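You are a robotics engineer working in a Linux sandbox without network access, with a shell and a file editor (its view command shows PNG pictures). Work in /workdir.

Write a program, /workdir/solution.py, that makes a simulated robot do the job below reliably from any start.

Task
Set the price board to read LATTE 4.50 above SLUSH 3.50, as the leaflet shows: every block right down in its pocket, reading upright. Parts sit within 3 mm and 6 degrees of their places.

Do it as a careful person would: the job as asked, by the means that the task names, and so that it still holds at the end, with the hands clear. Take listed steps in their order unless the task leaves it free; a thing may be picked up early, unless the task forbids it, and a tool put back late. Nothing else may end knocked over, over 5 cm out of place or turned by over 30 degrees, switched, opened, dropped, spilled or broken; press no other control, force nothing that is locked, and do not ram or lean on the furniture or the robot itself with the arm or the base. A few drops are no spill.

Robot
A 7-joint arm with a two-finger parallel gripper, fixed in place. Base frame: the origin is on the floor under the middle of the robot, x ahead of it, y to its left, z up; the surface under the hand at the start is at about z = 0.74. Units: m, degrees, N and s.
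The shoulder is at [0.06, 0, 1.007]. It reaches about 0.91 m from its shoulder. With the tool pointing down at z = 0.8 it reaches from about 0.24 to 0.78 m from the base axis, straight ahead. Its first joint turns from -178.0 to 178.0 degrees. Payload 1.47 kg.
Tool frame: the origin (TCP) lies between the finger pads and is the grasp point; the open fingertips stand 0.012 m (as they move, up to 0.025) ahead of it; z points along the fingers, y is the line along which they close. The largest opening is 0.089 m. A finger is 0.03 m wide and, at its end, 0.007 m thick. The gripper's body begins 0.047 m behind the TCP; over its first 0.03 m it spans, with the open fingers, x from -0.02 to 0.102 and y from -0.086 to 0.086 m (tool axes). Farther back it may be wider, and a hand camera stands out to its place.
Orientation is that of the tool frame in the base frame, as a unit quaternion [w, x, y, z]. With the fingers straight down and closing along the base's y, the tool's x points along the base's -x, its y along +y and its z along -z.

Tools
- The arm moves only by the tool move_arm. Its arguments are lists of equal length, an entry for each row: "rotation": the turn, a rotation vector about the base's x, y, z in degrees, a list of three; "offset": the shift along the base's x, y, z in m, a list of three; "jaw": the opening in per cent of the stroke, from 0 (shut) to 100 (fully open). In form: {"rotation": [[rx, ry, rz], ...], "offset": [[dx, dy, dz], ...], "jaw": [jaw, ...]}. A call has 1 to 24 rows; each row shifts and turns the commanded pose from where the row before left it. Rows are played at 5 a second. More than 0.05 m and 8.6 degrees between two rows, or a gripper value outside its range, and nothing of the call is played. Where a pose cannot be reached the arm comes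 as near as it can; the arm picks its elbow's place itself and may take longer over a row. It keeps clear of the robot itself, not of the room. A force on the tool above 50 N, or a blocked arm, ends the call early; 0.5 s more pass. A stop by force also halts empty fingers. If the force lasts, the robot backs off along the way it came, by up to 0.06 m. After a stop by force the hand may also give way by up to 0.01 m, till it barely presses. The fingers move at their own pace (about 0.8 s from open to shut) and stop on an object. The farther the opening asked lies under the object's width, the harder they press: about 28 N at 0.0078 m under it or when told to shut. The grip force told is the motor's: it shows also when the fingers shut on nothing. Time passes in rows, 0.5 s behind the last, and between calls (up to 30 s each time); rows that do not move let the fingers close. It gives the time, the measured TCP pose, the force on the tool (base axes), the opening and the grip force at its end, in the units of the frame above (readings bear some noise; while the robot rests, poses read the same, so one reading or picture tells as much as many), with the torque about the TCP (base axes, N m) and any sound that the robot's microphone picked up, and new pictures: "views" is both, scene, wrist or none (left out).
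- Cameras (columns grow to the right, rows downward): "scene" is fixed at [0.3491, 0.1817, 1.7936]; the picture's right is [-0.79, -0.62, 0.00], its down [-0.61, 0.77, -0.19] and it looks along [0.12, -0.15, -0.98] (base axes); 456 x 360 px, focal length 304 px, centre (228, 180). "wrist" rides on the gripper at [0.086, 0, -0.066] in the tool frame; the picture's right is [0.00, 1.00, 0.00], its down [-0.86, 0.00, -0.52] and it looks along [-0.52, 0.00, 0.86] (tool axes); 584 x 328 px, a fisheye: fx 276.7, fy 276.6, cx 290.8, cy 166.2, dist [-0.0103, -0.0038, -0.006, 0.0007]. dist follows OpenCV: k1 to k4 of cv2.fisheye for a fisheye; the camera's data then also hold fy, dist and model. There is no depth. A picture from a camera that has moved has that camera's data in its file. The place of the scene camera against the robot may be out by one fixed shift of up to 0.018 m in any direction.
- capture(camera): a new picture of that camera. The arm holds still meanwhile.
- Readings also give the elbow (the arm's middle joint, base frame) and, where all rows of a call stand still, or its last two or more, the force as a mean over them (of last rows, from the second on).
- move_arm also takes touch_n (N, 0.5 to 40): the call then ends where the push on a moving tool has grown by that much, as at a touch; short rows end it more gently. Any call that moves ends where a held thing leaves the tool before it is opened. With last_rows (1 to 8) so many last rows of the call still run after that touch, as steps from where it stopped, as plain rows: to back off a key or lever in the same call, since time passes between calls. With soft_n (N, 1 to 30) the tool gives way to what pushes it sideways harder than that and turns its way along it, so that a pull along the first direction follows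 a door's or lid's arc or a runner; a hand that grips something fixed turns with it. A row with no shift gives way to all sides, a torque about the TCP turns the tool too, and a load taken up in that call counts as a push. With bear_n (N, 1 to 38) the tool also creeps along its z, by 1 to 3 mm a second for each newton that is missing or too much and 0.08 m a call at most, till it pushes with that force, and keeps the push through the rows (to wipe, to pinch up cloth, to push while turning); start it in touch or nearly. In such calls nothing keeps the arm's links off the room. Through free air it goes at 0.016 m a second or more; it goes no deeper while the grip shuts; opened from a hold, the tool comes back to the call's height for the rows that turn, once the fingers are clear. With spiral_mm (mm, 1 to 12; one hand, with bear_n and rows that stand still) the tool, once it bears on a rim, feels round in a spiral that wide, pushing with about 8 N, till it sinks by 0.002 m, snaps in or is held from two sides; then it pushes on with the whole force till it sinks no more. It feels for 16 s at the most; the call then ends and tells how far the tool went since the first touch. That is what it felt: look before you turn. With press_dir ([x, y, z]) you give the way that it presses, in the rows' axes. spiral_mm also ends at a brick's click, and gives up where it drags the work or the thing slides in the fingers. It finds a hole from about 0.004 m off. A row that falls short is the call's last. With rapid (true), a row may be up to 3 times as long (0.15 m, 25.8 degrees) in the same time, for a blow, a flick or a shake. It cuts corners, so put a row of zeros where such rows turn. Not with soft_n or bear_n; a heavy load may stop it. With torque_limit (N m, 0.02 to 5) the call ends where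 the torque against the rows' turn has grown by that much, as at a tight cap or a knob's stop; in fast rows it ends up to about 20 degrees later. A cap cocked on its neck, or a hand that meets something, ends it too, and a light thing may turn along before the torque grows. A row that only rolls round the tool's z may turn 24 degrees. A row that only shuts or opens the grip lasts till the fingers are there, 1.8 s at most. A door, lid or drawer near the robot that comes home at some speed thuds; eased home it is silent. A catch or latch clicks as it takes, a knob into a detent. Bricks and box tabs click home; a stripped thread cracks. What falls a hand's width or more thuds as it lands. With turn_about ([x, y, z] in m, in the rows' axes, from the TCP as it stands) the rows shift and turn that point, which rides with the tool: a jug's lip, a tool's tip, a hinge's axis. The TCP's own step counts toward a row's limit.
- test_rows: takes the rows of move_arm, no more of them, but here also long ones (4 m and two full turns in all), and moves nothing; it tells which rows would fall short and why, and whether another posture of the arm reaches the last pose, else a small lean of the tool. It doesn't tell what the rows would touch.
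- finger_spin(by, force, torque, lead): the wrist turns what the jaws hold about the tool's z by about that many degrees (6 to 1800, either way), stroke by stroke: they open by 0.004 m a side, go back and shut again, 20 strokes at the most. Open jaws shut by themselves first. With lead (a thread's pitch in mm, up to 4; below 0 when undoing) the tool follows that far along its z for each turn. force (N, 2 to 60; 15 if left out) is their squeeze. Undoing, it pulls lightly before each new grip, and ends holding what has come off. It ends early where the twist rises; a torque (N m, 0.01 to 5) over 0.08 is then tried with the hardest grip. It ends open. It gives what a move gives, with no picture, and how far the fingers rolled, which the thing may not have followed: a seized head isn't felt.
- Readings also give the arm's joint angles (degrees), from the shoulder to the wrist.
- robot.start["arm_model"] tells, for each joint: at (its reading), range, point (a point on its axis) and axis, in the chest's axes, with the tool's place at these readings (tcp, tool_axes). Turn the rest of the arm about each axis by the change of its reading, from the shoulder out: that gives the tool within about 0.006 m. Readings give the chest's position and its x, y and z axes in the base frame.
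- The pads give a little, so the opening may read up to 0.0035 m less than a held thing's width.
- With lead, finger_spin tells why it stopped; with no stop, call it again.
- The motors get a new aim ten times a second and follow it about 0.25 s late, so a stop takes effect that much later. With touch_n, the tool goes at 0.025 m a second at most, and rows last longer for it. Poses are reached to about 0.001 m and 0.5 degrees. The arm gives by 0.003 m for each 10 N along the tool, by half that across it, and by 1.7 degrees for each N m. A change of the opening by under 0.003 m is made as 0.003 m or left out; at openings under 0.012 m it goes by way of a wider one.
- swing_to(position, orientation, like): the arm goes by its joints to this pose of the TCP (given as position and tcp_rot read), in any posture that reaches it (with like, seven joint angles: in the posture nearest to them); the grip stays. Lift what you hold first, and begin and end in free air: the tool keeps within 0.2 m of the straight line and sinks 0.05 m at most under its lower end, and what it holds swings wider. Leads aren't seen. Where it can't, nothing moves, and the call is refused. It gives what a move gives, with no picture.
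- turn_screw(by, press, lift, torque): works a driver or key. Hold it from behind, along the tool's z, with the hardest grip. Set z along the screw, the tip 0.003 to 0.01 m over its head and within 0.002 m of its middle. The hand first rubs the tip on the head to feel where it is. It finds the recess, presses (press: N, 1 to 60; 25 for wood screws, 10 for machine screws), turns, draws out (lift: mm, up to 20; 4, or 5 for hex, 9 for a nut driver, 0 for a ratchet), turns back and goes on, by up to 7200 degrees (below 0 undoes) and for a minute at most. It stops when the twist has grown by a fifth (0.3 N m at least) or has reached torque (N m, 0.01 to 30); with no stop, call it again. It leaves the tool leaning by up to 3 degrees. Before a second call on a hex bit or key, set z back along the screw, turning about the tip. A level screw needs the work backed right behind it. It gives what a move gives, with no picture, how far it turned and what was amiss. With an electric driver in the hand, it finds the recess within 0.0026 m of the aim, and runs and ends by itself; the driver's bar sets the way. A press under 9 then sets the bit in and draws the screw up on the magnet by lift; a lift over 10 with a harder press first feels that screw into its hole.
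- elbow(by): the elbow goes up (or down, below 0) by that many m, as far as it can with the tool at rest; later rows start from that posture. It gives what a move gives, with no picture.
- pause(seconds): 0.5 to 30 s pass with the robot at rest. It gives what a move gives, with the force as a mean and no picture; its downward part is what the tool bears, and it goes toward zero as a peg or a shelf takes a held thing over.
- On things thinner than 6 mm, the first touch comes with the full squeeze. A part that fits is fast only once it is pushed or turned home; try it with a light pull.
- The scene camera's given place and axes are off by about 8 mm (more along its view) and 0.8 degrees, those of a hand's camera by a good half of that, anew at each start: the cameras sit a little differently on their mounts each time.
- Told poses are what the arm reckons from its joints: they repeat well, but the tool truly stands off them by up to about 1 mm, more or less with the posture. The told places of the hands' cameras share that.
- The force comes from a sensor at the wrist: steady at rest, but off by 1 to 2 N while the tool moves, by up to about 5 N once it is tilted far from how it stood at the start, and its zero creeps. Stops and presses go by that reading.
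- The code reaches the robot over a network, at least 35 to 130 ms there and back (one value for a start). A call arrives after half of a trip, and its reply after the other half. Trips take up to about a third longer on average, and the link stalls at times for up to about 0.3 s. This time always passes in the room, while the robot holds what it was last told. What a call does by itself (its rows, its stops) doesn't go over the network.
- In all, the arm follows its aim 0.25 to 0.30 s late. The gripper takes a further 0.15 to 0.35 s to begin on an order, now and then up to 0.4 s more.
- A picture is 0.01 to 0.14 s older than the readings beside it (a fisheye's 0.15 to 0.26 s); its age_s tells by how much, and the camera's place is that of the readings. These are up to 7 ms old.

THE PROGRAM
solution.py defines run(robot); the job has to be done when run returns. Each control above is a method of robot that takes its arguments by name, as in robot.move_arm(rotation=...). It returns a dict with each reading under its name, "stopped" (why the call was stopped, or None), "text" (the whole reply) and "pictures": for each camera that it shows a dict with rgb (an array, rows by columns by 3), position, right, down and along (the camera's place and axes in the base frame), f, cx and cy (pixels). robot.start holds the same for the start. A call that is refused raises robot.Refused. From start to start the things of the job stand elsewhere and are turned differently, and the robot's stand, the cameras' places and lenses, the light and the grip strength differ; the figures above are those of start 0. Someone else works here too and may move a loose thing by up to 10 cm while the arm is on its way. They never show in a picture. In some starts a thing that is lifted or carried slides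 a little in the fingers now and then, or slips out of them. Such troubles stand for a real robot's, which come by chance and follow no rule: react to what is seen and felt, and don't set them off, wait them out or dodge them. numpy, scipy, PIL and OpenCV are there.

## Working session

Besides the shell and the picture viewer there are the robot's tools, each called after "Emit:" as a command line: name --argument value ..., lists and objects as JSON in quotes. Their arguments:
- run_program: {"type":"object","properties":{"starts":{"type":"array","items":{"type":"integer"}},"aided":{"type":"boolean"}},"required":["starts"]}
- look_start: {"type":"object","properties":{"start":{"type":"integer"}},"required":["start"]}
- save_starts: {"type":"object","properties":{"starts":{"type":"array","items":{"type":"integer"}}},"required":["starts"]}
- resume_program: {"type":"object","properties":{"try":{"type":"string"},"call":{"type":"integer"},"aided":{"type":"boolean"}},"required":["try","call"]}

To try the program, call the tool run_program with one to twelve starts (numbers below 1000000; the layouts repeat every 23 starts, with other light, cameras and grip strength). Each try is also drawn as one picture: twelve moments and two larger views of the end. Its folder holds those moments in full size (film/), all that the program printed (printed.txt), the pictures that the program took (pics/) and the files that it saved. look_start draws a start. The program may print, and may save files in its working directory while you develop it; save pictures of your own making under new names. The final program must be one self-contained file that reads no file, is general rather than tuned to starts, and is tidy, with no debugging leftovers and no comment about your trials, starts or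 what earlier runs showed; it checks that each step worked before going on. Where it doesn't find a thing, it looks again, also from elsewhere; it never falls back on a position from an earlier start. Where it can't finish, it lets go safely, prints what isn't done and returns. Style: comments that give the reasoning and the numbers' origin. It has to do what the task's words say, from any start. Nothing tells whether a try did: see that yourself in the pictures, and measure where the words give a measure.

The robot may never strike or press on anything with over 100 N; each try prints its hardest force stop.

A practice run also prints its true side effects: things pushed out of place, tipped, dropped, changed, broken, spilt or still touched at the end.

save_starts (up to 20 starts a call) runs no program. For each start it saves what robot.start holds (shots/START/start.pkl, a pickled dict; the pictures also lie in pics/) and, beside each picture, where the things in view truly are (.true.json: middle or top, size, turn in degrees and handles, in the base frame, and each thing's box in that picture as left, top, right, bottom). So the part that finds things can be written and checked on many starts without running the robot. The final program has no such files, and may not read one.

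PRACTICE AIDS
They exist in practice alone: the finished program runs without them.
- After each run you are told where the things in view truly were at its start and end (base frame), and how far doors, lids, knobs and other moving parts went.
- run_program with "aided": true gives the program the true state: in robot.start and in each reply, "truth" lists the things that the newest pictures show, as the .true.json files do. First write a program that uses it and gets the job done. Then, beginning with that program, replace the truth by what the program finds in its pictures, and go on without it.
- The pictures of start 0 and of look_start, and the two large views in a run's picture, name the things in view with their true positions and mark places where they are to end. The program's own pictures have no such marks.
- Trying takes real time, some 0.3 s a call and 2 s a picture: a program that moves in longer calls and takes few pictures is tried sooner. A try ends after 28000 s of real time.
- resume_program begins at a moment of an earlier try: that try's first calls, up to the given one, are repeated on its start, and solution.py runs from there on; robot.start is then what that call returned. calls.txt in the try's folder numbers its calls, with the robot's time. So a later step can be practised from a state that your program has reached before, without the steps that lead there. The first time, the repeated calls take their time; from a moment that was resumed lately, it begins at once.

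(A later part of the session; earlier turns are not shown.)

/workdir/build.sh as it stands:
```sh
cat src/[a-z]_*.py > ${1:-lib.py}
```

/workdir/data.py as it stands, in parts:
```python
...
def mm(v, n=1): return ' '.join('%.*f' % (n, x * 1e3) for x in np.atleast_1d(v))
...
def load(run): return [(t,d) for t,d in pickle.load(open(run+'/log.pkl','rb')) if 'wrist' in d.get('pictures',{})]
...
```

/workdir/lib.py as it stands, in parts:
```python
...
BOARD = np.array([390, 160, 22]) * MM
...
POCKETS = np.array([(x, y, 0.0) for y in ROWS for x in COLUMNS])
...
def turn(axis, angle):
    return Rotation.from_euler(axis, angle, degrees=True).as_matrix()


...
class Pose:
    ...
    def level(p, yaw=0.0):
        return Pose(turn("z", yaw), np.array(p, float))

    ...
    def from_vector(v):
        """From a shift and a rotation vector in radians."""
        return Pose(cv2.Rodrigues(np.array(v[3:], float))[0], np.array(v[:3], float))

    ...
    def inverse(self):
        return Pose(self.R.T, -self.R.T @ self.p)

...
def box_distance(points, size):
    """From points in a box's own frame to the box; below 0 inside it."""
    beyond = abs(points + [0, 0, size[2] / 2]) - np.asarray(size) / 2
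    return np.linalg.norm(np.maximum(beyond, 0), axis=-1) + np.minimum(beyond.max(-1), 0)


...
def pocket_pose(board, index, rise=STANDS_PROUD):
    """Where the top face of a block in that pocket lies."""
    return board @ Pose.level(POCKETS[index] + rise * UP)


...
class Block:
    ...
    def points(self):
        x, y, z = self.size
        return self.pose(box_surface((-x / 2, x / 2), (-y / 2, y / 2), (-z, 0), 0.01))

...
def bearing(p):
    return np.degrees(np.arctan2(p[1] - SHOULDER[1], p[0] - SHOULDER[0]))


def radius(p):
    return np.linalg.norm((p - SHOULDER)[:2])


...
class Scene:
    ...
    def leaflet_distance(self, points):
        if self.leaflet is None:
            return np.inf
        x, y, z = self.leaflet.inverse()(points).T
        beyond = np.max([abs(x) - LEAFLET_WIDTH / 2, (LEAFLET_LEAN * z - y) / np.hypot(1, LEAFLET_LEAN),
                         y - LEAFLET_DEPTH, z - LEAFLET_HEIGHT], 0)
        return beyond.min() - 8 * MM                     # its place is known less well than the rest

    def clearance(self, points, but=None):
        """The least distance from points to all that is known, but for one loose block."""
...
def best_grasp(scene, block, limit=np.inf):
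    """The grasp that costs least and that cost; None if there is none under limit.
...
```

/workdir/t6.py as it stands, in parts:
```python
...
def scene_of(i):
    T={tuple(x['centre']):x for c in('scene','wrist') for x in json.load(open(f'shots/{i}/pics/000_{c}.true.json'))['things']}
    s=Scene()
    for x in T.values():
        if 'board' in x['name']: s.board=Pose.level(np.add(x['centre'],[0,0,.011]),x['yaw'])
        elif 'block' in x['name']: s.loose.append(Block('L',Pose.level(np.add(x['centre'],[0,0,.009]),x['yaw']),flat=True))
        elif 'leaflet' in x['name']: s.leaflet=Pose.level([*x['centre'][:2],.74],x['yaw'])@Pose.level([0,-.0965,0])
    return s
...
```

View /workdir/v/z.png

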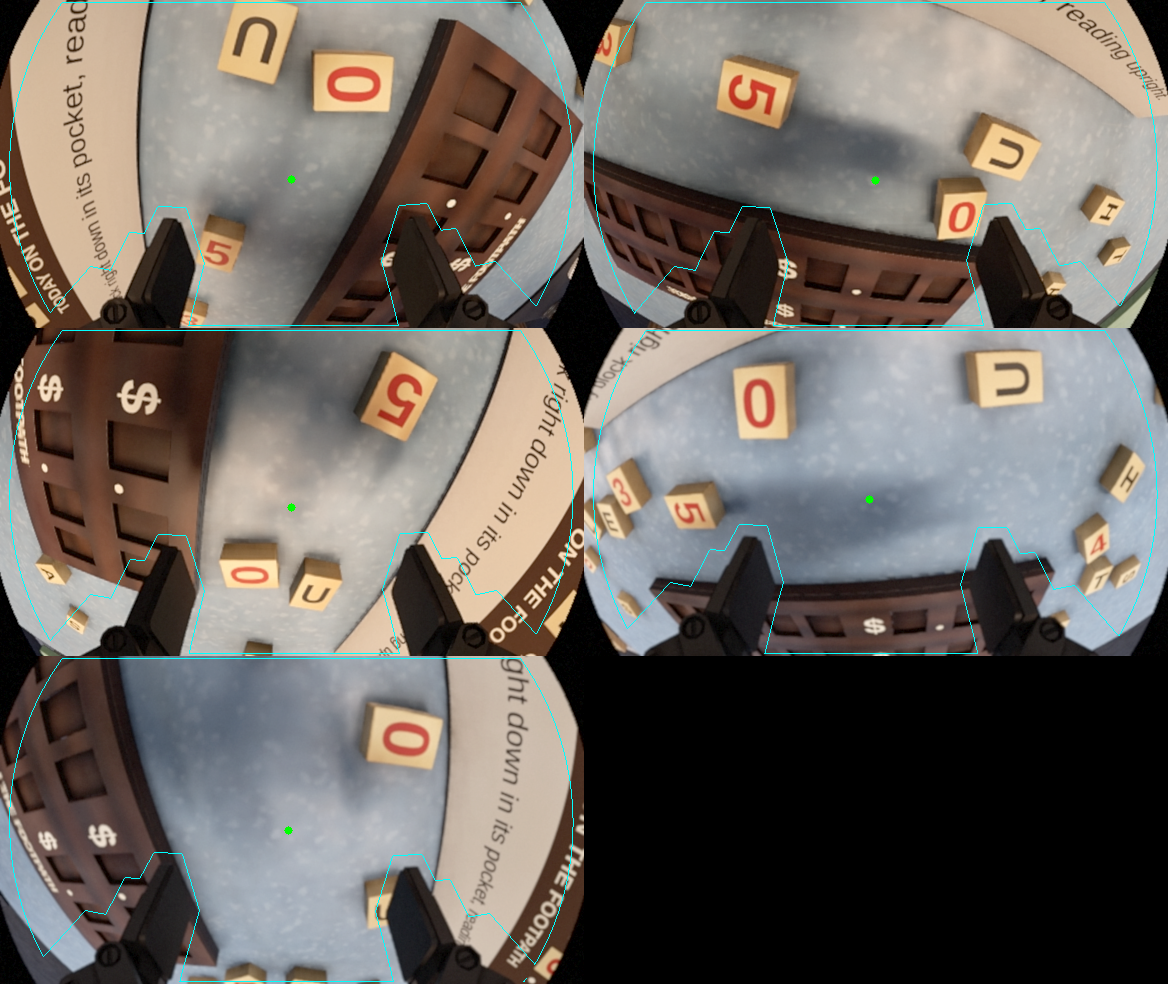

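```bash
cd /workdir && cat t6.py; cat t26.py | head -40; for r in runs/02[0-2]*; do echo -n "$r: "; head -c 90 $r/printed.txt | head -1; done
```

```text
from data import *
import json,time
def scene_of(i):
    T={tuple(x['centre']):x for c in('scene','wrist') for x in json.load(open(f'shots/{i}/pics/000_{c}.true.json'))['things']}
    s=Scene()
    for x in T.values():
        if 'board' in x['name']: s.board=Pose.level(np.add(x['centre'],[0,0,.011]),x['yaw'])
        elif 'block' in x['name']: s.loose.append(Block('L',Pose.level(np.add(x['centre'],[0,0,.009]),x['yaw']),flat=True))
        elif 'leaflet' in x['name']: s.leaflet=Pose.level([*x['centre'][:2],.74],x['yaw'])@Pose.level([0,-.0965,0])
    return s
if __name__=='__main__':
  for i in range(23):
    s=scene_of(i); out=[]; t0=time.time(); n=0
    # can the margin be reached?
    g=Grasp(block=s.loose[0]); ih=g.in_hand(); bad=0
    for k in range(16):
        for q in (0,2):
            ih=Grasp(quarter=q,block=s.loose[0]).in_hand()
            t=pocket_pose(s.board,k,.043)@Pose.level([0,.024*np.sign(POCKETS[k,1]),0])@ih.pose.inverse()
            bad+=not(can_reach(t) and min(s.leaflet_distance(t(hand_points(.038))),1)>.005)
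    # a place for rolling?
    b=Block(UNREAD,Pose.level([.5,0,.768],0),(.018,.038,.028)); r=Grasp(lean=-30,block=b)
    try: p1=spare_place(s,Grasp(block=b).in_hand(),r.tool,.038,[]); p2=spare_place(s,r.in_hand(),r.tool,.038,[]); out.append('roll(%.2f %.2f)'%(radius(p1.pose.p),radius(p2.pose.p)))
    except Trouble: out.append('NOROLL')
    while s.loose:
        best=None; lim=np.inf
        for b in s.loose:
            g,lim=best_grasp(s,b,lim); best=g or best
        g=best
        if not g: out.append('STUCK%d'%len(s.loose)); break
        s.forget(g.block)
        if g.sets: out.append('.' if lim==0 else '%.0f'%lim)
        else:
            try: pl=spare_place(s,g.in_hand(),g.tool,g.size,[]); d='%.2f'%np.linalg.norm(pl.pose.p-g.block.pose.p)
            except Trouble: d='NONE'
            out.append('[q%d l%d s%d k%d o%d %s]'%(g.quarter,g.lean,g.shift*1e3,g.skew,g.overlap*1e3,d))
        s.filled.add(n); n+=1
    print(i,bad,'L' if s.leaflet else '-',''.join(out),'%.0fs'%(time.time()-t0))
from data import *
import lib
old=TopView.best_match; S=[]
def bm(self,image,pattern,radius,yaws):
    r=old(self,image,pattern,radius,yaws)
    im=image.copy(); loc=r[1].inverse()(self.points); im[(abs(loc[...,1])<(.02 if radius>.255 else .08))&(abs(loc[...,0])<.23)]=0
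    S.append('%.2f/%.2f'%(r[0],old(self,im,pattern,radius,yaws)[0])); bm.im=image; return r
TopView.best_match=bm; ims=[]
for run in sys.argv[1:]:
    V=[v for i,t,v in pics(run) if 'survey' in t][:6]; E=evs(run)[0]; S.clear()
    b=search_board(V,.74); l=search_leaflet(V,b,.74); tb=Pose.from_vector(E['board'])
    print(run,S[0],S[2],pv(tb.inverse()@b),l and pv(l))
    im=np.dstack([bm.im*.5+.5]*3)
    if l:
        for e in(-1,1): r,c,_=(l([e*.21,0,0])-[-.2,-.7,0])/.004; cv2.circle(im,(int(c),int(r)),3,(1,0,0),1)
    ims.append(im[::-1,::-1][40:170,50:320])
save('a',cv2.resize(tile(ims,3),None,fx=1.6,fy=1.6))
runs/020_start0: misfit 2.0 ready 28 16  828 28 |30 5 Looking again: DROP l0.
runs/020_start7: misfit 1.0 ready 28 16  784 48 |32 0 . |47 S . Looking again: the block 0 doesn't lie as iruns/021_start10: misfit 1.2 ready 28 16  1008 456 |32 S . |49 T . |66 H . |83 5 .P |107 0 . FLIP |123 5 sturuns/021_start7: misfit 2.2 ready 28 16  784 48 |32 0 . |49 S . |64 0 . |79 4 . |96 S . FLIP |111 L study11runs/022_start10: misfit 1.1 ready 28 16  764 -56 |32 S . |54 T . |74 5 . |95 0 . |117 L . |139 L . |161 A .runs/022_start20: misfit 1.5 ready 30 16  768 152 |32 3 . |53 S . |74 U Looking again: the fingers met sometruns/022_start3: misfit 1.6 ready 28 16  828 48 |30 U . |50 5 . |72 S . Looking again: the block 3 doesn't runs/022_start6: misfit 1.7 ready 28 16  744 212 |30 H . |51 T . |71 S . |93 4 . |115 5 .. |143 T . |166 A 
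```

```bash
cd /workdir && nproc && cat > t35.py <<'E'
from t6 import *
from multiprocessing import Pool
def one(i):
    rng=np.random.default_rng(i); s=scene_of(i); blocks=list(s.loose); out=[]
    if s.leaflet is None: return i,None
    for b in blocks:
        for k in range(6):
            p=Pose.level(b.pose.p+turn('z',rng.uniform(0,360))[:,0]*rng.uniform(.04,.10),b.pose.yaw+rng.uniform(-20,20))
            nb=replace(b,pose=p); s.loose=[x for x in blocks if x is not b]; s.filled=set()
            pts=nb.points(); pts=pts[pts[:,2]>.743]
            if s.clearance(pts+[0,0,0])<.002 and not (min(box_distance(x.pose.inverse()(pts),x.size).min() for x in s.loose)>.003 and box_distance(s.board.inverse()(pts),BOARD).min()>.003 and s.leaflet_distance(nb.points())+.008>.003): continue
            s.loose=[nb]; s.filled=set(range(15))
            g,c=best_grasp(s,nb)
            if g is None: s.filled=set(); g2,_=best_grasp(s,nb)
            out.append((p.p[0],p.p[1],g is not None,c,s.leaflet_distance(nb.points())+.008,box_distance(s.board.inverse()(pts),BOARD).min(),radius(p.p),p.yaw, g is None and g2 is not None))
    return i,out
if __name__=='__main__':
    R=Pool(4).map(one,range(23)); pickle.dump(R,open('mc.pkl','wb'))
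    A=np.array([o for i,out in R if out for o in out]); print([i for i,o in R if o is None],len(A),'infeasible',(A[:,2]==0).sum())
    for i,out in R:
        for o in out or []:
            if not o[2]: print(i,'x %.3f y %.3f leaflet %.0f board %.0f r %.3f yaw %.0f'%(o[0],o[1],o[4]*1e3,o[5]*1e3,o[6],o[7]),o[8])
E
time python3 t35.py
```

```text
2Traceback (most recent call last):
  File "/workdir/t35.py", line 19, in <module>
    A=np.array([o for i,out in R if out for o in out]); print([i for i,o in R if o is None],len(A),'infeasible',(A[:,2]==0).sum())
                                                                                                                 ~^^^^^
IndexError: too many indices for array: array is 1-dimensional, but 2 were indexed

real	0m0.671s
user	0m0.759s
sys	0m0.106s
```

```bash
cd /workdir && python3 - <<'E'
from data import *
LF={}
for run in sorted(glob.glob('runs/019*')+glob.glob('runs/020*')+glob.glob('runs/022*')):
    e=pickle.load(open(run+'/ev.pkl','rb'))[0]; i=int(run.split('start')[1])
    l=Pose.from_vector(e['leaflet']); b=Pose.from_vector(e['board']); LF[i]=e['leaflet']
    print(i,mm(b.p[:2],0),round(b.yaw),'|',mm(l.p[:2],0),round(l.yaw))
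pickle.dump(LF,open('leaflets.pkl','wb'))
E
sed -i 's/    if s.leaflet is None: return i,None/    LF=pickle.load(open("leaflets.pkl","rb"))\n    if i not in LF: return i,None\n    s.leaflet=Pose.from_vector(LF[i])/; s/range(6):/range(10):/; s/Pool(4)/Pool(2)/' t35.py && time python3 t35.py
```

```text
1 589 185 -91 | 804 184 -88
16 613 99 -86 | 828 80 -94
2 560 2 -95 | 776 -120 -93
4 511 5 -97 | 768 -80 -90
0 597 88 -90 | 828 28 -88
7 522 47 -80 | 784 48 -91
10 516 48 -98 | 764 -56 -84
20 519 204 -93 | 768 152 -91
3 585 105 -95 | 828 48 -90
6 556 202 89 | 744 212 -93
[5, 8, 9, 11, 12, 13, 14, 15, 17, 18, 19, 21, 22] 940 infeasible 10
1 x 0.812 y 0.551 leaflet 137 board 199 r 0.932 yaw -177 False
1 x 0.765 y 0.564 leaflet 149 board 187 r 0.903 yaw 167 False
1 x 0.725 y 0.602 leaflet 189 board 211 r 0.898 yaw -122 False
3 x 0.896 y 0.356 leaflet 76 board 202 r 0.909 yaw 161 False
3 x 0.862 y 0.302 leaflet 21 board 157 r 0.857 yaw 131 False
3 x 0.903 y 0.320 leaflet 38 board 200 r 0.902 yaw 143 False
6 x 0.812 y 0.495 leaflet 54 board 175 r 0.900 yaw 156 False
6 x 0.771 y 0.554 leaflet 112 board 182 r 0.902 yaw 166 False
6 x 0.789 y 0.544 leaflet 101 board 188 r 0.910 yaw 155 False
20 x 0.835 y 0.487 leaflet 107 board 221 r 0.915 yaw -107 False
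real	0m13.567s
user	0m24.564s
sys	0m0.095s
```

```bash
cd /workdir && sh build.sh solution.py && python3 -c "import solution; print('ok')" && awk 'length>120' solution.py | wc -l && md5sum solution.py
```

```text
ok
0
8a2f08b166c5d83480c4cd4aff32a5fa  solution.py
```

Emit:
run_program --starts '[36,37,38,40,41,42]' --aided false

```text
start 36: the program ran to its end; ended at 847 s after 503 calls; force stops 0; side effects: none; picture: runs/025_start36/film.png
truly, at the start (base frame, m): price board middle [0.518, 0.201, 0.751], turned -90.0 degrees; letter block middle [0.683, 0.416, 0.749], turned -116.0 degrees; letter block middle [0.529, -0.071, 0.749], turned -109.0 degrees; letter block middle [0.736, -0.088, 0.749], turned 172.0 degrees; letter block middle [0.644, -0.132, 0.749], turned -70.0 degrees; letter block middle [0.649, 0.338, 0.749], turned -99.0 degrees; number block middle [0.6, -0.065, 0.749], turned -78.0 degrees; number block middle [0.681, 0.221, 0.749], turned 153.0 degrees; number block middle [0.716, 0.546, 0.749], turned -170.0 degrees; letter block middle [0.497, -0.15, 0.749], turned 179.0 degrees; letter block middle [0.583, 0.55, 0.749], turned -67.0 degrees; letter block middle [0.698, 0.068, 0.749], turned 20.0 degrees; letter block middle [0.455, 0.518, 0.749], turned -94.0 degrees; letter block middle [0.747, -0.008, 0.749], turned -161.0 degrees; number block middle [0.709, 0.3, 0.749], turned 178.0 degrees; number block middle [0.442, 0.458, 0.749], turned -114.0 degrees
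truly, at the end (base frame, m): price board middle [0.513, 0.2, 0.751], turned -90.0 degrees; letter block middle [0.487, 0.324, 0.764], turned -90.0 degrees; letter block middle [0.555, 0.324, 0.764], turned -90.0 degrees; letter block middle [0.555, 0.283, 0.764], turned -90.0 degrees; letter block middle [0.555, 0.242, 0.764], turned -89.0 degrees; letter block middle [0.555, 0.201, 0.764], turned -90.0 degrees; number block middle [0.556, 0.13, 0.764], turned -90.0 degrees; number block middle [0.488, 0.077, 0.764], turned -90.0 degrees; number block middle [0.488, 0.036, 0.764], turned -90.0 degrees; letter block middle [0.487, 0.365, 0.764], turned -90.0 degrees; letter block middle [0.555, 0.365, 0.764], turned -90.0 degrees; letter block middle [0.487, 0.283, 0.764], turned -89.0 degrees; letter block middle [0.487, 0.242, 0.764], turned -89.0 degrees; letter block middle [0.487, 0.201, 0.764], turned -90.0 degrees; number block middle [0.488, 0.13, 0.764], turned -90.0 degrees; number block middle [0.556, 0.077, 0.764], turned -90.0 degrees
Looking again: the fingers didn't get the block E.
Looking again: the block slipped out of the fingers.
Done: the board reads LATTE 4.50 above SLUSH 3.50.

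start 37: the program ran to its end; ended at 722 s after 428 calls; force stops 0; side effects: none; picture: runs/025_start37/film.png
truly, at the start (base frame, m): price board middle [0.513, 0.107, 0.751], turned -91.0 degrees; letter block middle [0.662, 0.323, 0.749], turned -115.0 degrees; letter block middle [0.423, -0.131, 0.749], turned -95.0 degrees; letter block middle [0.653, -0.288, 0.749], turned 102.0 degrees; letter block middle [0.696, -0.22, 0.749], turned -68.0 degrees; letter block middle [0.601, 0.335, 0.749], turned -87.0 degrees; number block middle [0.492, -0.165, 0.749], turned -70.0 degrees; number block middle [0.641, 0.153, 0.749], turned 156.0 degrees; number block middle [0.746, 0.401, 0.749], turned 142.0 degrees; letter block middle [0.568, -0.259, 0.749], turned 165.0 degrees; letter block middle [0.591, 0.42, 0.749], turned 92.0 degrees; letter block middle [0.646, 0.003, 0.749], turned 0.0 degrees; letter block middle [0.429, 0.423, 0.749], turned -55.0 degrees; letter block middle [0.704, -0.091, 0.749], turned -149.0 degrees; number block middle [0.653, 0.246, 0.749], turned -60.0 degrees; number block middle [0.382, 0.316, 0.749], turned -138.0 degrees
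truly, at the end (base frame, m): price board middle [0.509, 0.106, 0.751], turned -91.0 degrees; letter block middle [0.554, 0.27, 0.764], turned -91.0 degrees; letter block middle [0.554, 0.229, 0.764], turned -91.0 degrees; letter block middle [0.552, 0.147, 0.764], turned -91.0 degrees; letter block middle [0.553, 0.188, 0.764], turned -91.0 degrees; letter block middle [0.551, 0.106, 0.764], turned -91.0 degrees; number block middle [0.55, 0.035, 0.764], turned -91.0 degrees; number block middle [0.481, -0.017, 0.764], turned -91.0 degrees; number block middle [0.481, -0.058, 0.764], turned -91.0 degrees; letter block middle [0.486, 0.271, 0.764], turned -91.0 degrees; letter block middle [0.485, 0.23, 0.764], turned -91.0 degrees; letter block middle [0.485, 0.189, 0.764], turned -91.0 degrees; letter block middle [0.484, 0.148, 0.764], turned -91.0 degrees; letter block middle [0.483, 0.107, 0.764], turned -91.0 degrees; number block middle [0.482, 0.036, 0.764], turned -91.0 degrees; number block middle [0.549, -0.018, 0.764], turned -91.0 degrees
Done: the board reads LATTE 4.50 above SLUSH 3.50.

start 38: the program ran to its end; ended at 727 s after 437 calls; force stops 0; side effects: none; picture: runs/025_start38/film.png
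truly, at the start (base frame, m): price board middle [0.53, 0.203, 0.751], turned -87.0 degrees; letter block middle [0.676, 0.423, 0.749], turned -62.0 degrees; letter block middle [0.418, -0.059, 0.749], turned -71.0 degrees; letter block middle [0.706, -0.161, 0.749], turned 153.0 degrees; letter block middle [0.646, -0.12, 0.749], turned -82.0 degrees; letter block middle [0.61, 0.439, 0.749], turned -73.0 degrees; number block middle [0.505, -0.052, 0.749], turned -80.0 degrees; number block middle [0.715, 0.249, 0.749], turned 147.0 degrees; number block middle [0.732, 0.486, 0.749], turned 103.0 degrees; letter block middle [0.516, -0.112, 0.749], turned -169.0 degrees; letter block middle [0.576, 0.547, 0.749], turned -135.0 degrees; letter block middle [0.707, 0.026, 0.749], turned -10.0 degrees; letter block middle [0.405, 0.473, 0.749], turned -48.0 degrees; letter block middle [0.684, -0.053, 0.749], turned -170.0 degrees; number block middle [0.659, 0.359, 0.749], turned -101.0 degrees; number block middle [0.491, 0.455, 0.749], turned -119.0 degrees
truly, at the end (base frame, m): price board middle [0.528, 0.202, 0.751], turned -87.0 degrees; letter block middle [0.496, 0.324, 0.764], turned -87.0 degrees; letter block middle [0.565, 0.328, 0.764], turned -87.0 degrees; letter block middle [0.567, 0.287, 0.764], turned -88.0 degrees; letter block middle [0.569, 0.246, 0.764], turned -87.0 degrees; letter block middle [0.57, 0.205, 0.764], turned -87.0 degrees; number block middle [0.574, 0.134, 0.764], turned -87.0 degrees; number block middle [0.508, 0.078, 0.764], turned -88.0 degrees; number block middle [0.51, 0.037, 0.764], turned -88.0 degrees; letter block middle [0.495, 0.365, 0.764], turned -87.0 degrees; letter block middle [0.563, 0.369, 0.764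], turned -87.0 degrees; letter block middle [0.498, 0.284, 0.764], turned -87.0 degrees; letter block middle [0.501, 0.243, 0.764], turned -88.0 degrees; letter block middle [0.502, 0.202, 0.764], turned -87.0 degrees; number block middle [0.506, 0.131, 0.764], turned -87.0 degrees; number block middle [0.576, 0.081, 0.764], turned -87.0 degrees
Done: the board reads LATTE 4.50 above SLUSH 3.50.

start 40: the program ran to its end; ended at 894 s after 516 calls; force stops 0; side effects: none; picture: runs/025_start40/film.png
truly, at the start (base frame, m): price board middle [0.519, 0.038, 0.751], turned -86.0 degrees; letter block middle [0.694, 0.29, 0.749], turned -85.0 degrees; letter block middle [0.419, -0.222, 0.749], turned -62.0 degrees; letter block middle [0.543, -0.343, 0.749], turned 174.0 degrees; letter block middle [0.691, -0.288, 0.749], turned -104.0 degrees; letter block middle [0.609, 0.28, 0.749], turned -81.0 degrees; number block middle [0.511, -0.226, 0.749], turned -70.0 degrees; number block middle [0.652, 0.127, 0.749], turned 163.0 degrees; number block middle [0.782, 0.322, 0.749], turned 132.0 degrees; letter block middle [0.605, -0.203, 0.749], turned 179.0 degrees; letter block middle [0.623, 0.404, 0.749], turned -89.0 degrees; letter block middle [0.691, -0.109, 0.749], turned -22.0 degrees; letter block middle [0.584, 0.34, 0.749], turned -45.0 degrees; letter block middle [0.715, -0.183, 0.749], turned -136.0 degrees; number block middle [0.718, 0.113, 0.749], turned 87.0 degrees; number block middle [0.512, 0.286, 0.749], turned -121.0 degrees
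truly, at the end (base frame, m): price board middle [0.513, 0.038, 0.751], turned -87.0 degrees; letter block middle [0.48, 0.16, 0.764], turned -87.0 degrees; letter block middle [0.548, 0.164, 0.764], turned -87.0 degrees; letter block middle [0.553, 0.082, 0.764], turned -86.0 degrees; letter block middle [0.551, 0.123, 0.764], turned -87.0 degrees; letter block middle [0.555, 0.041, 0.764], turned -86.0 degrees; number block middle [0.56, -0.03, 0.764], turned -86.0 degrees; number block middle [0.495, -0.087, 0.764], turned -87.0 degrees; number block middle [0.498, -0.128, 0.764], turned -87.0 degrees; letter block middle [0.478, 0.201, 0.764], turned -87.0 degrees; letter block middle [0.546, 0.205, 0.764], turned -87.0 degrees; letter block middle [0.483, 0.119, 0.764], turned -87.0 degrees; letter block middle [0.485, 0.078, 0.764], turned -86.0 degrees; letter block middle [0.488, 0.037, 0.764], turned -87.0 degrees; number block middle [0.492, -0.034, 0.764], turned -87.0 degrees; number block middle [0.563, -0.083, 0.764], turned -87.0 degrees
Looking again: the block slipped out of the fingers.
Looking again: the block slipped out of the fingers.
Looking again: the block slipped out of the fingers.
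Done: the board reads LATTE 4.50 above SLUSH 3.50.

start 41: the program ran to its end; ended at 751 s after 450 calls; force stops 0; side effects: none; picture: runs/025_start41/film.png
truly, at the start (base frame, m): price board middle [0.512, 0.205, 0.751], turned -88.0 degrees; letter block middle [0.66, 0.442, 0.749], turned -88.0 degrees; letter block middle [0.514, -0.033, 0.749], turned -72.0 degrees; letter block middle [0.772, -0.107, 0.749], turned -174.0 degrees; letter block middle [0.595, -0.182, 0.749], turned -101.0 degrees; letter block middle [0.584, 0.465, 0.749], turned -81.0 degrees; number block middle [0.678, -0.002, 0.749], turned -66.0 degrees; number block middle [0.641, 0.267, 0.749], turned -179.0 degrees; number block middle [0.747, 0.479, 0.749], turned 135.0 degrees; letter block middle [0.404, -0.115, 0.749], turned 161.0 degrees; letter block middle [0.66, 0.385, 0.749], turned -81.0 degrees; letter block middle [0.687, 0.085, 0.749], turned -2.0 degrees; letter block middle [0.649, 0.49, 0.749], turned -92.0 degrees; letter block middle [0.649, -0.109, 0.749], turned -167.0 degrees; number block middle [0.705, 0.278, 0.749], turned -85.0 degrees; number block middle [0.474, 0.447, 0.749], turned -88.0 degrees
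truly, at the end (base frame, m): price board middle [0.511, 0.205, 0.751], turned -88.0 degrees; letter block middle [0.481, 0.327, 0.764], turned -88.0 degrees; letter block middle [0.549, 0.33, 0.764], turned -88.0 degrees; letter block middle [0.552, 0.248, 0.764], turned -88.0 degrees; letter block middle [0.55, 0.289, 0.764], turned -88.0 degrees; letter block middle [0.553, 0.207, 0.764], turned -88.0 degrees; number block middle [0.556, 0.136, 0.764], turned -88.0 degrees; number block middle [0.558, 0.083, 0.764], turned -89.0 degrees; number block middle [0.492, 0.039, 0.764], turned -88.0 degrees; letter block middle [0.479, 0.368, 0.764], turned -88.0 degrees; letter block middle [0.548, 0.371, 0.764], turned -88.0 degrees; letter block middle [0.483, 0.286, 0.764], turned -88.0 degrees; letter block middle [0.484, 0.245, 0.764], turned -88.0 degrees; letter block middle [0.485, 0.204, 0.764], turned -88.0 degrees; number block middle [0.488, 0.133, 0.764], turned -88.0 degrees; number block middle [0.49, 0.08, 0.764], turned -88.0 degrees
Done: the board reads LATTE 4.50 above SLUSH 3.50.

start 42: the program ran to its end; ended at 827 s after 485 calls; force stops 0; side effects: none; picture: runs/025_start42/film.png
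truly, at the start (base frame, m): price board middle [0.552, 0.139, 0.751], turned -94.0 degrees; letter block middle [0.685, 0.283, 0.749], turned -91.0 degrees; letter block middle [0.392, -0.099, 0.749], turned -109.0 degrees; letter block middle [0.719, -0.214, 0.749], turned 156.0 degrees; letter block middle [0.47, -0.114, 0.749], turned -38.0 degrees; letter block middle [0.611, 0.411, 0.749], turned -76.0 degrees; number block middle [0.598, -0.129, 0.749], turned -84.0 degrees; number block middle [0.736, 0.199, 0.749], turned -154.0 degrees; number block middle [0.715, 0.395, 0.749], turned 162.0 degrees; letter block middle [0.519, -0.181, 0.749], turned -173.0 degrees; letter block middle [0.642, 0.499, 0.749], turned -116.0 degrees; letter block middle [0.708, -0.04, 0.749], turned 113.0 degrees; letter block middle [0.574, 0.471, 0.749], turned -67.0 degrees; letter block middle [0.727, 0.022, 0.749], turned -158.0 degrees; number block middle [0.745, 0.272, 0.749], turned 109.0 degrees; number block middle [0.384, 0.289, 0.749], turned 121.0 degrees
truly, at the end (base frame, m): price board middle [0.546, 0.139, 0.751], turned -95.0 degrees; letter block middle [0.603, 0.299, 0.764], turned -95.0 degrees; letter block middle [0.599, 0.258, 0.764], turned -95.0 degrees; letter block middle [0.596, 0.217, 0.764], turned -95.0 degrees; letter block middle [0.592, 0.176, 0.764], turned -95.0 degrees; letter block middle [0.588, 0.135, 0.764], turned -95.0 degrees; number block middle [0.582, 0.065, 0.764], turned -95.0 degrees; number block middle [0.509, 0.018, 0.764], turned -95.0 degrees; number block middle [0.506, -0.023, 0.764], turned -95.0 degrees; letter block middle [0.535, 0.305, 0.764], turned -95.0 degrees; letter block middle [0.531, 0.264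, 0.764], turned -95.0 degrees; letter block middle [0.528, 0.223, 0.764], turned -95.0 degrees; letter block middle [0.524, 0.182, 0.764], turned -95.0 degrees; letter block middle [0.521, 0.141, 0.764], turned -95.0 degrees; number block middle [0.514, 0.071, 0.764], turned -95.0 degrees; number block middle [0.577, 0.012, 0.764], turned -95.0 degrees
Done: the board reads LATTE 4.50 above SLUSH 3.50.
```

```bash
cd /workdir && cat t29.py; python3 t29.py 022_start3 022_start6 022_start10 022_start20 2>&1 | cut -c1-400; cat cl.py
```

```text
from data import *
for run in sys.argv[1:]:
    E=evs(run); L=rawlog(run); print(run)
    for k,e in enumerate(E):
        if e['kind']=='sight' and e['resting']:
            S=[x for x in E[k+1:k+4] if x['kind']=='seat']
            if not S or E[k+1]['kind']!='seat': continue
            s=S[0]; C=[i for i in range(e['call'],s['call']) if 'push' in L[i][0]][0]
            t=[tool_of(L[i][3]) for i in range(C-2,C+3)]; R=turn('z',-bearing(t[1].p))
            b0,b1=Pose.from_vector(e['board']),Pose.from_vector(s['board']); i=s['index']
            print('%2d r%.2f tw%4.0f'%(i,radius(t[1].p),twist(t[1])),'board',mm((R@(pocket_pose(b1,i).p-pocket_pose(b0,i).p))[:2]),'| feel',mm(R@(t[1].p-t[0].p)),'push',mm(R@(t[2].p-t[1].p)),'F',(R@L[C][3]['force']).round(1),'rel',mm(R@(t[3].p-t[2].p)),'ang',(angles(t[2])-angles(t[1])).round(1))
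022_start3
10 r0.54 tw-115 board -0.9 0.2 | feel 0.4 0.6 -6.1 push -0.8 0.3 -5.5 F [ 0.7  1.  -2.3] rel -0.5 -1.3 1.2 ang [ 0.  -0.   0.3]
 6 r0.56 tw  87 board -1.2 0.3 | feel 0.7 0.2 -5.2 push -1.4 -0.8 -5.7 F [-2.  -0.4 -0.9] rel -0.4 0.2 1.2 ang [-0.   0.1 -0.1]
 8 r0.58 tw  56 board -0.7 0.6 | feel -0.4 -0.0 -4.7 push -0.3 0.3 -6.1 F [-0.4 -0.3  0.6] rel -1.0 -0.4 0.9 ang [ 0.1  0.6 -0.2]
13 r0.49 tw -99 board -0.6 0.0 | feel 0.0 -0.7 -4.3 push -0.7 0.7 -6.8 F [ 0.2  2.  -2. ] rel -0.7 -0.8 0.8 ang [0.  0.3 0.5]
12 r0.51 tw  72 board -0.8 0.1 | feel -0.0 0.3 -4.0 push -0.9 0.1 -7.1 F [-1.4 -0.7  0.4] rel -0.5 0.5 0.9 ang [ 0.4  0.2 -0.1]
11 r0.52 tw-112 board -0.9 -0.4 | feel -0.1 -0.2 -4.7 push -1.0 0.5 -6.4 F [ 0.9  0.8 -2. ] rel -0.8 -0.4 1.3 ang [ 0.1 -0.1  0.2]
 7 r0.55 tw -89 board -0.8 -0.4 | feel 0.2 1.1 -6.2 push -1.0 -0.3 -5.8 F [-1.8 -0.4 -1. ] rel -0.0 0.1 0.9 ang [-0.5 -0.3  0.2]
 1 r0.62 tw-117 board -0.7 -0.0 | feel -0.5 -0.2 -4.2 push -0.9 0.1 -5.6 F [ 1.4  0.9 -1.4] rel -0.7 -0.4 1.0 ang [ 0.1 -0.4  0.1]
 4 r0.57 tw  75 board -0.3 0.0 | feel -0.2 0.3 -5.0 push -0.5 -0.2 -6.0 F [-0.   0.4 -1.6] rel -1.0 -0.3 1.0 ang [-0.   0.1 -0.6]
14 r0.48 tw  87 board -0.7 0.1 | feel -0.4 0.3 -4.2 push -0.5 0.1 -5.4 F [-0.2 -0.3 -0.3] rel -0.5 -0.0 -0.1 ang [ 0.1 -0.4 -0.1]
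 0 r0.64 tw  60 board -1.0 -0.2 | feel 0.4 0.6 -5.0 push -0.4 0.3 -7.3 F [-1.6 -0.1  0.2] rel -1.4 0.5 -0.1 ang [0.  0.4 0.1]
 5 r0.56 tw -98 board -0.1 0.0 | feel 0.1 0.3 -6.1 push 0.2 -0.1 -4.7 F [-0.9  0.1 -0.6] rel -0.9 0.8 0.2 ang [0.  0.1 0.3]
 2 r0.60 tw-113 board -0.6 0.2 | feel -0.4 -0.7 -5.1 push -0.5 0.7 -5.3 F [-2.6  0.8  0.4] rel -0.8 -0.7 0.1 ang [-0.   0.1 -0.1]
 9 r0.56 tw  61 board -1.2 0.5 | feel -0.1 0.5 -6.1 push -1.4 -0.0 -4.7 F [-0.8 -0.4  0.3] rel 0.0 0.0 0.0 ang [ 0.  -0.   0.2]
 3 r0.58 tw  71 board -0.2 -0.2 | feel -0.4 -0.4 -6.1 push -0.3 -0.1 -4.7 F [-0.5  0.1 -0.3] rel -1.6 0.4 1.2 ang [-0.   0.2  0. ]
15 r0.48 tw  92 board -0.6 0.0 | feel 1.0 -0.9 -4.0 push -2.0 0.6 -6.2 F [-1.8  1.3 -4.2] rel 0.7 -0.0 0.1 ang [-0.   0.3 -0.2]
022_start6
12 r0.56 tw-112 board -0.2 -0.1 | feel 0.2 0.7 -4.7 push -0.4 -0.0 -5.6 F [ 0.9  0.2 -0.4] rel -0.9 -0.7 0.0 ang [-0.2 -0.   0.5]
 2 r0.47 tw-106 board -0.1 0.0 | feel 0.8 -0.2 -5.0 push -0.6 0.2 -4.9 F [ 2.   1.3 -0.5] rel -0.8 -0.6 0.0 ang [ 0.  -0.1  0.4]
 8 r0.52 tw -95 board -0.4 0.3 | feel 1.0 0.3 -4.7 push -0.8 0.4 -5.7 F [ 1.3  1.7 -0.3] rel -0.8 -0.6 0.1 ang [ 0.  -0.1  0.6]
 5 r0.53 tw  58 board -0.5 -0.0 | feel 0.1 -0.6 -4.8 push -0.8 0.2 -5.8 F [-0.1  0.1 -0.4] rel -0.7 -0.4 0.0 ang [-0.2  0.2 -0.5]
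 6 r0.56 tw-127 board -0.4 0.1 | feel -0.8 -0.1 -4.1 push 0.2 -0.0 -6.1 F [-0.1 -0.1  0.5] rel -0.8 -0.4 0.2 ang [ 0.  -0.2  0.5]
 3 r0.48 tw  69 board 0.0 0.1 | feel 0.4 0.4 -5.6 push -0.4 -0.2 -4.7 F [ 0.3 -1.3  0.4] rel -1.3 0.5 0.1 ang [-0.2  0.  -0.2]
 1 r0.46 tw  79 board -0.2 0.0 | feel 0.4 -0.2 -5.7 push -0.9 -0.1 -5.1 F [-0.6  0.   1. ] rel 0.1 -0.0 -0.1 ang [-0.   0.2 -0.2]
11 r0.55 tw-109 board -0.4 -0.2 | feel -0.2 -0.0 -5.1 push -0.6 0.2 -4.9 F [0.3 0.3 0.6] rel -0.5 -0.6 0.1 ang [ 0.  -0.1  0.4]
 7 r0.59 tw  50 board -0.1 0.5 | feel 0.1 0.0 -4.9 push -0.2 -0.2 -5.9 F [-0.   0.3  0.2] rel -0.7 -0.1 -0.1 ang [-0.   0.4 -0.6]
10 r0.53 tw  76 board -0.7 0.1 | feel 0.7 0.2 -4.4 push -0.4 -0.1 -5.9 F [ 0.3 -0.4 -0.3] rel -1.5 0.2 0.7 ang [ 0.  -0.1 -0.4]
14 r0.62 tw  57 board -0.6 -0.1 | feel 0.4 -0.3 -4.0 push -0.8 0.3 -6.3 F [-1.  -0.2  0.2] rel 0.1 -0.1 0.0 ang [-0.   0.3 -0.2]
13 r0.59 tw-119 board -0.0 -0.4 | feel 1.0 0.0 -4.6 push -0.4 0.5 -4.9 F [-0.   0.6 -1. ] rel -1.1 -0.6 0.8 ang [ 0.  -0.2  0.3]
 4 r0.50 tw-115 board 0.0 -0.2 | feel 0.8 -0.4 -4.8 push -0.8 0.2 -5.9 F [ 1.4  0.7 -1.5] rel -1.0 -0.6 0.2 ang [ 0.  -0.2  0.2]
 0 r0.45 tw -96 board -0.2 0.3 | feel -1.1 0.4 -5.8 push -0.5 0.5 -5.6 F [0.6 2.2 0.4] rel -0.9 -0.2 0.8 ang [ 0.2 -0.3  0.5]
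 9 r0.52 tw-100 board -0.3 0.0 | feel -0.4 0.2 -5.5 push -0.7 0.3 -5.0 F [-1.   0.5  0. ] rel -0.3 -0.2 0.9 ang [0.  0.1 0.1]
15 r0.64 tw-127 board -0.3 -0.2 | feel 0.0 -0.5 -6.5 push -0.3 -0.0 -4.8 F [ 0.2  0.6 -1. ] rel -0.6 -0.1 0.5 ang [ 0.1 -0.3  0.3]
022_start10
 8 r0.50 tw  57 board -0.8 0.1 | feel 1.4 -0.9 -4.0 push -1.1 0.5 -6.9 F [ 0.5  0.1 -1.4] rel -0.1 -0.0 1.0 ang [-0.   0.  -0.2]
 2 r0.52 tw  68 board 0.1 -0.0 | feel 0.1 -0.0 -4.3 push -0.6 -0.3 -5.9 F [-0.1 -0.2  0.8] rel -1.4 0.2 -0.1 ang [-0.2  0.3 -0.5]
 6 r0.49 tw  91 board -0.4 -0.1 | feel 0.0 -0.3 -5.9 push -0.3 -0.2 -4.7 F [-0.5 -0.6  1.3] rel -0.7 0.6 0.0 ang [-0.1  0.1 -0.4]
 7 r0.49 tw  96 board -0.1 -0.1 | feel 0.3 -0.4 -4.4 push -0.9 -0.2 -2.8 F [ 1.2 -1.4 -3.8] rel 0.4 0.2 -0.1 ang [-0.1 -0.2 -0.2]
 0 r0.56 tw  60 board -0.4 -0.3 | feel -0.3 -0.3 -5.1 push -0.4 0.1 -5.0 F [-1.3  0.5  0.9] rel -0.4 0.5 -0.2 ang [-0.   0.1 -0.4]
 9 r0.48 tw  60 board -0.2 0.1 | feel 0.9 -0.2 -4.2 push -0.5 -0.0 -0.6 F [-0.6  0.   0.4] rel 0.0 0.0 0.1 ang [ 0.2  0.3 -0.1]
 1 r0.54 tw-116 board -0.3 0.4 | feel -0.5 0.1 -6.1 push -0.8 0.5 -5.2 F [ 1.3  0.7 -1.4] rel -1.0 -0.6 1.2 ang [ 0.  -0.2  0.5]
15 r0.42 tw -83 board -0.5 0.6 | feel 0.1 -0.9 -5.6 push -0.7 0.3 -4.5 F [-1.7  0.4  0.8] rel -0.6 -0.7 0.7 ang [ 0.  -0.   0.5]
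10 r0.46 tw  65 board -0.5 0.5 | feel 0.1 0.5 -4.4 push -0.7 -0.2 -5.8 F [-0.3 -2.5  1.1] rel -0.6 0.9 0.0 ang [ 0.1  0.1 -0.8]
11 r0.44 tw  69 board -0.4 0.5 | feel -0.6 -0.7 -5.1 push -0.3 0.3 -5.8 F [ 1.3 -0.2 -2.5] rel -0.9 0.1 0.8 ang [ 0.2  0.2 -0.3]
 3 r0.51 tw-107 board 0.2 0.3 | feel 0.6 -0.9 -5.6 push -0.3 0.5 -4.7 F [-1.2  0.4  0.2] rel -0.8 -0.9 0.3 ang [0. 0. 0.]
 5 r0.49 tw -95 board 0.1 -0.4 | feel 0.8 0.3 -5.5 push -0.5 0.2 -5.0 F [1.3 1.3 0. ] rel -0.6 -0.6 0.0 ang [ 0.1 -0.2  0.5]
 4 r0.50 tw  77 board -0.3 -0.3 | feel 0.6 0.1 -7.4 push -0.5 0.1 -4.1 F [-0.7 -0.1  0.6] rel -0.1 0.0 0.0 ang [0. 0. 0.]
12 r0.43 tw  75 board -0.0 0.0 | feel -0.4 0.9 -6.7 push -0.1 0.0 -3.8 F [-2.2 -0.1  0.5] rel 0.1 -0.0 0.1 ang [-0.   0.1 -0.2]
13 r0.42 tw  84 board -0.4 0.2 | feel 0.1 -0.3 -5.8 push -1.0 -0.0 -4.7 F [-1.6 -0.3 -0.4] rel -0.7 0.6 1.1 ang [-0.   0.1 -0.2]
14 r0.42 tw  92 board -1.5 0.5 | feel 0.8 0.4 -4.0 push -1.5 0.0 -3.2 F [-3.1  0.4 -1.3] rel 1.1 -0.3 1.7 ang [-0.1  0.1 -0.2]
022_start20
13 r0.45 tw  70 board -0.9 0.4 | feel 0.1 0.4 -4.7 push -1.1 -0.2 -6.6 F [ 0.5  0.  -2.6] rel 0.1 0.1 1.3 ang [-0.  -0.2 -0.1]
 8 r0.57 tw  47 board -0.4 0.6 | feel -0.1 -0.8 -5.2 push -0.4 0.6 -6.8 F [-0.7  0.9 -1.4] rel 0.0 -0.1 0.9 ang [ 0.1 -0.2 -0.4]
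12 r0.48 tw  62 board -0.5 0.2 | feel 0.1 -0.4 -5.7 push -0.6 0.1 -5.2 F [-1.1  0.1 -0.2] rel -0.8 0.4 -0.2 ang [-0.  -0.2 -0.2]
 6 r0.50 tw  79 board -1.3 -0.1 | feel -0.2 -0.4 -5.2 push -1.7 0.1 -5.8 F [-0.7  1.3 -1.3] rel -0.0 -0.3 1.0 ang [ 0.2  0.4 -0.1]
 5 r0.51 tw-108 board -0.1 0.2 | feel 0.5 0.6 -4.1 push -0.2 -0.6 -6.7 F [-0.1  0.3  0. ] rel -0.4 1.0 1.0 ang [ 0.  -0.1  0.1]
 2 r0.58 tw-122 board -0.3 0.2 | feel 0.4 0.1 -4.0 push -0.3 0.4 -6.0 F [ 2.2  1.2 -1.3] rel -1.0 -1.0 1.0 ang [ 0.  -0.   0.5]
11 r0.50 tw  57 board -0.2 0.2 | feel -0.1 0.4 -4.3 push -0.1 -0.3 -5.5 F [-0.3 -0.1 -0.3] rel -1.5 0.2 0.5 ang [ 0.1  0.2 -0.3]
 7 r0.49 tw  83 board -0.9 0.1 | feel 0.4 0.8 -4.9 push -0.9 -0.1 -4.7 F [-1.4  0.  -0.1] rel -0.0 -0.1 0.9 ang [ 0.  -0.2  0.2]
 1 r0.60 tw-126 board 0.0 0.2 | feel 0.4 0.8 -4.3 push -0.7 0.1 -2.3 F [-0.3  0.6 -2.9] rel 0.4 -0.1 1.9 ang [ 0.  -0.1  0.1]
 4 r0.54 tw  65 board -0.3 -0.0 | feel 0.6 0.6 -6.3 push -0.4 -0.4 -4.5 F [ 0.5 -0.2  0.8] rel -1.2 -0.2 0.3 ang [ 0.   0.5 -0.1]
14 r0.43 tw-104 board -1.0 0.0 | feel -0.1 -0.7 -6.2 push -1.4 0.8 -5.4 F [ 1.6  1.7 -2.1] rel 0.4 -0.6 1.7 ang [0.  0.1 0.2]
10 r0.52 tw  53 board -0.4 0.4 | feel 0.8 -0.3 -4.8 push -1.3 0.5 -5.6 F [-0.2 -0.1 -0.8] rel -0.6 -0.2 0.9 ang [ 0.2  0.3 -0.6]
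 0 r0.62 tw  52 board -0.0 0.0 | feel 0.5 0.5 -4.1 push -0.9 -0.7 -6.5 F [-0.4 -0.2  1.3] rel -0.5 0.1 -0.5 ang [-0.1  0.2 -0.1]
 3 r0.55 tw  61 board -0.3 0.3 | feel 0.6 -0.1 -6.3 push -0.9 -0.1 -5.8 F [ 0.9  0.1 -1.8] rel -0.9 -0.0 1.2 ang [-0.   0.1 -0.1]
15 r0.42 tw  81 board -0.7 0.5 | feel -0.4 -0.2 -3.9 push -0.7 0.3 -6.4 F [ 1.1  0.9 -2.4] rel -0.7 -0.4 1.2 ang [-0.2  0.3 -0.3]
 9 r0.54 tw  50 board 0.0 0.4 | feel 0.5 0.3 -4.7 push -0.7 -0.1 -7.2 F [ 0.6  0.2 -1.5] rel -0.6 -0.2 1.1 ang [-0.   0.3 -0.5]
from data import *
L=rawlog(sys.argv[1]); a,b=int(sys.argv[2]),int(sys.argv[3]); J=len(sys.argv)>4
for i,(tag,name,k,d) in enumerate(L):
    if a<=i<=b and 'position' in d:
        t=tool_of(d); tg=[n for n in tag.strip('/').split('<') if n not in('call','play','move')]
        tr=[x for x in (d.get('truth') or []) if 'block' in x['name'] and (x['tilt']>2 or abs(x['centre'][2]-.749)>.002 and abs(x['centre'][2]-.764)>.0015)] if 'wrist' in d.get('pictures',{}) else []
        if J and tg[0]=='look': continue
        print(i,'<'.join(tg[:3]),mm(t.p,0),np.round(angles(t)).astype(int),mm(d['width'],0),np.round(d['joint angles']).astype(int) if J else d['force'],(d['stopped'] or '')[8:45],' '.join('%s y%d t%d'%(mm(x['centre'],0),x['yaw'],x['tilt']) for x in tr))
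```

```bash
cd /workdir && cat > t36.py <<'E'
from data import *
for run in sys.argv[1:]:
  for run in sorted(glob.glob('runs/%s*'%run)):
    E=pickle.load(open(run+'/ev.pkl','rb')); A=[];B=[]
    for k,e in enumerate(E[:-2]):
        if e['kind']=='sight' and e['resting'] and E[k+1]['kind']=='seat' and E[k+2]['kind']=='seat':
            i=E[k+1]['index']; p=[pocket_pose(Pose.from_vector(x['board']),i).p for x in E[k:k+3]]; R=turn('z',-bearing(p[0]))
            A.append(R@(p[1]-p[0])); B.append(R@(p[2]-p[1]))
    b0=Pose.from_vector(E[0]['board']); b1=Pose.from_vector(E[-1]['board'])
    print(run,'set',mm(np.mean(A,0)[:2],2),'press',mm(np.mean(B,0)[:2],2),'sd',mm(np.std(A,0)[:2],2),mm(np.std(B,0)[:2],2),'total',mm((b1.p-b0.p)[:2]),'%.1f'%(b1.yaw-b0.yaw),'ends',mm(np.linalg.norm((b1(POCKETS)-b0(POCKETS))[:,:2],axis=1).max()))
E
python3 t36.py 019 020 021 022
```

```text
numpy/_core/fromnumeric.py:3860: RuntimeWarning: Mean of empty slice.
  return _methods._mean(a, axis=axis, dtype=dtype,
numpy/_core/_methods.py:144: RuntimeWarning: invalid value encountered in scalar divide
  ret = ret.dtype.type(ret / rcount)
Traceback (most recent call last):
  File "/workdir/t36.py", line 10, in <module>
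    print(run,'set',mm(np.mean(A,0)[:2],2),'press',mm(np.mean(B,0)[:2],2),'sd',mm(np.std(A,0)[:2],2),mm(np.std(B,0)[:2],2),'total',mm((b1.p-b0.p)[:2]),'%.1f'%(b1.yaw-b0.yaw),'ends',mm(np.linalg.norm((b1(POCKETS)-b0(POCKETS))[:,:2],axis=1).max()))
                       ~~~~~~~~~~~~^^^^
IndexError: invalid index to scalar variable.
```

```bash
cd /workdir && python3 t36.py 022 2>&1 | tail; python3 t29.py 019_start1 019_start2 019_start4 019_start16 | awk '/board/{s+=$(NF>0?0:0); for(i=1;i<=NF;i++) if($i=="board"){x+=$(i+1);y+=$(i+2);n++}} !/board/{if(n)print x/n,y/n,n; x=y=n=0; print} END{print x/n,y/n,n}'; grep -n -A8 "def push" runs/019_start1/solution.py
```

```text
runs/022_start10 set -0.32 0.13 press 0.03 0.00 sd 0.38 0.31 0.12 0.16 total -2.4 0.3 0.1 ends 2.7
runs/022_start20 set -0.46 0.22 press 0.04 -0.04 sd 0.39 0.18 0.11 0.20 total -4.1 -1.2 -0.4 ends 5.6
runs/022_start3 set -0.71 0.06 press 0.08 0.02 sd 0.31 0.27 0.14 0.15 total -5.4 -0.9 0.4 ends 6.7
runs/022_start6 set -0.27 0.02 press 0.03 -0.04 sd 0.22 0.22 0.11 0.12 total -2.0 0.2 -0.0 ends 2.1
019_start1
-0.5125 0.075 16
019_start2
-0.625 -0.03125 16
019_start4
-0.925 0.0375 16
019_start16
-0.425 -0.10625 16
905:    def push(self, force):
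906-        """Straight down, and eases off again.
907-
908-        The arm gives by about 0.6 mm for each newton, and not in line: aimed straight
909-        down it would also shove the board outwards with half that force.
910-        """
911-        inwards = -turn("z", bearing(self.tool.p))[:, 0]
912-        return self.feel(self.tool.shifted(0.039 * unit(0.3 * inwards - UP)), force=force)
913-
```

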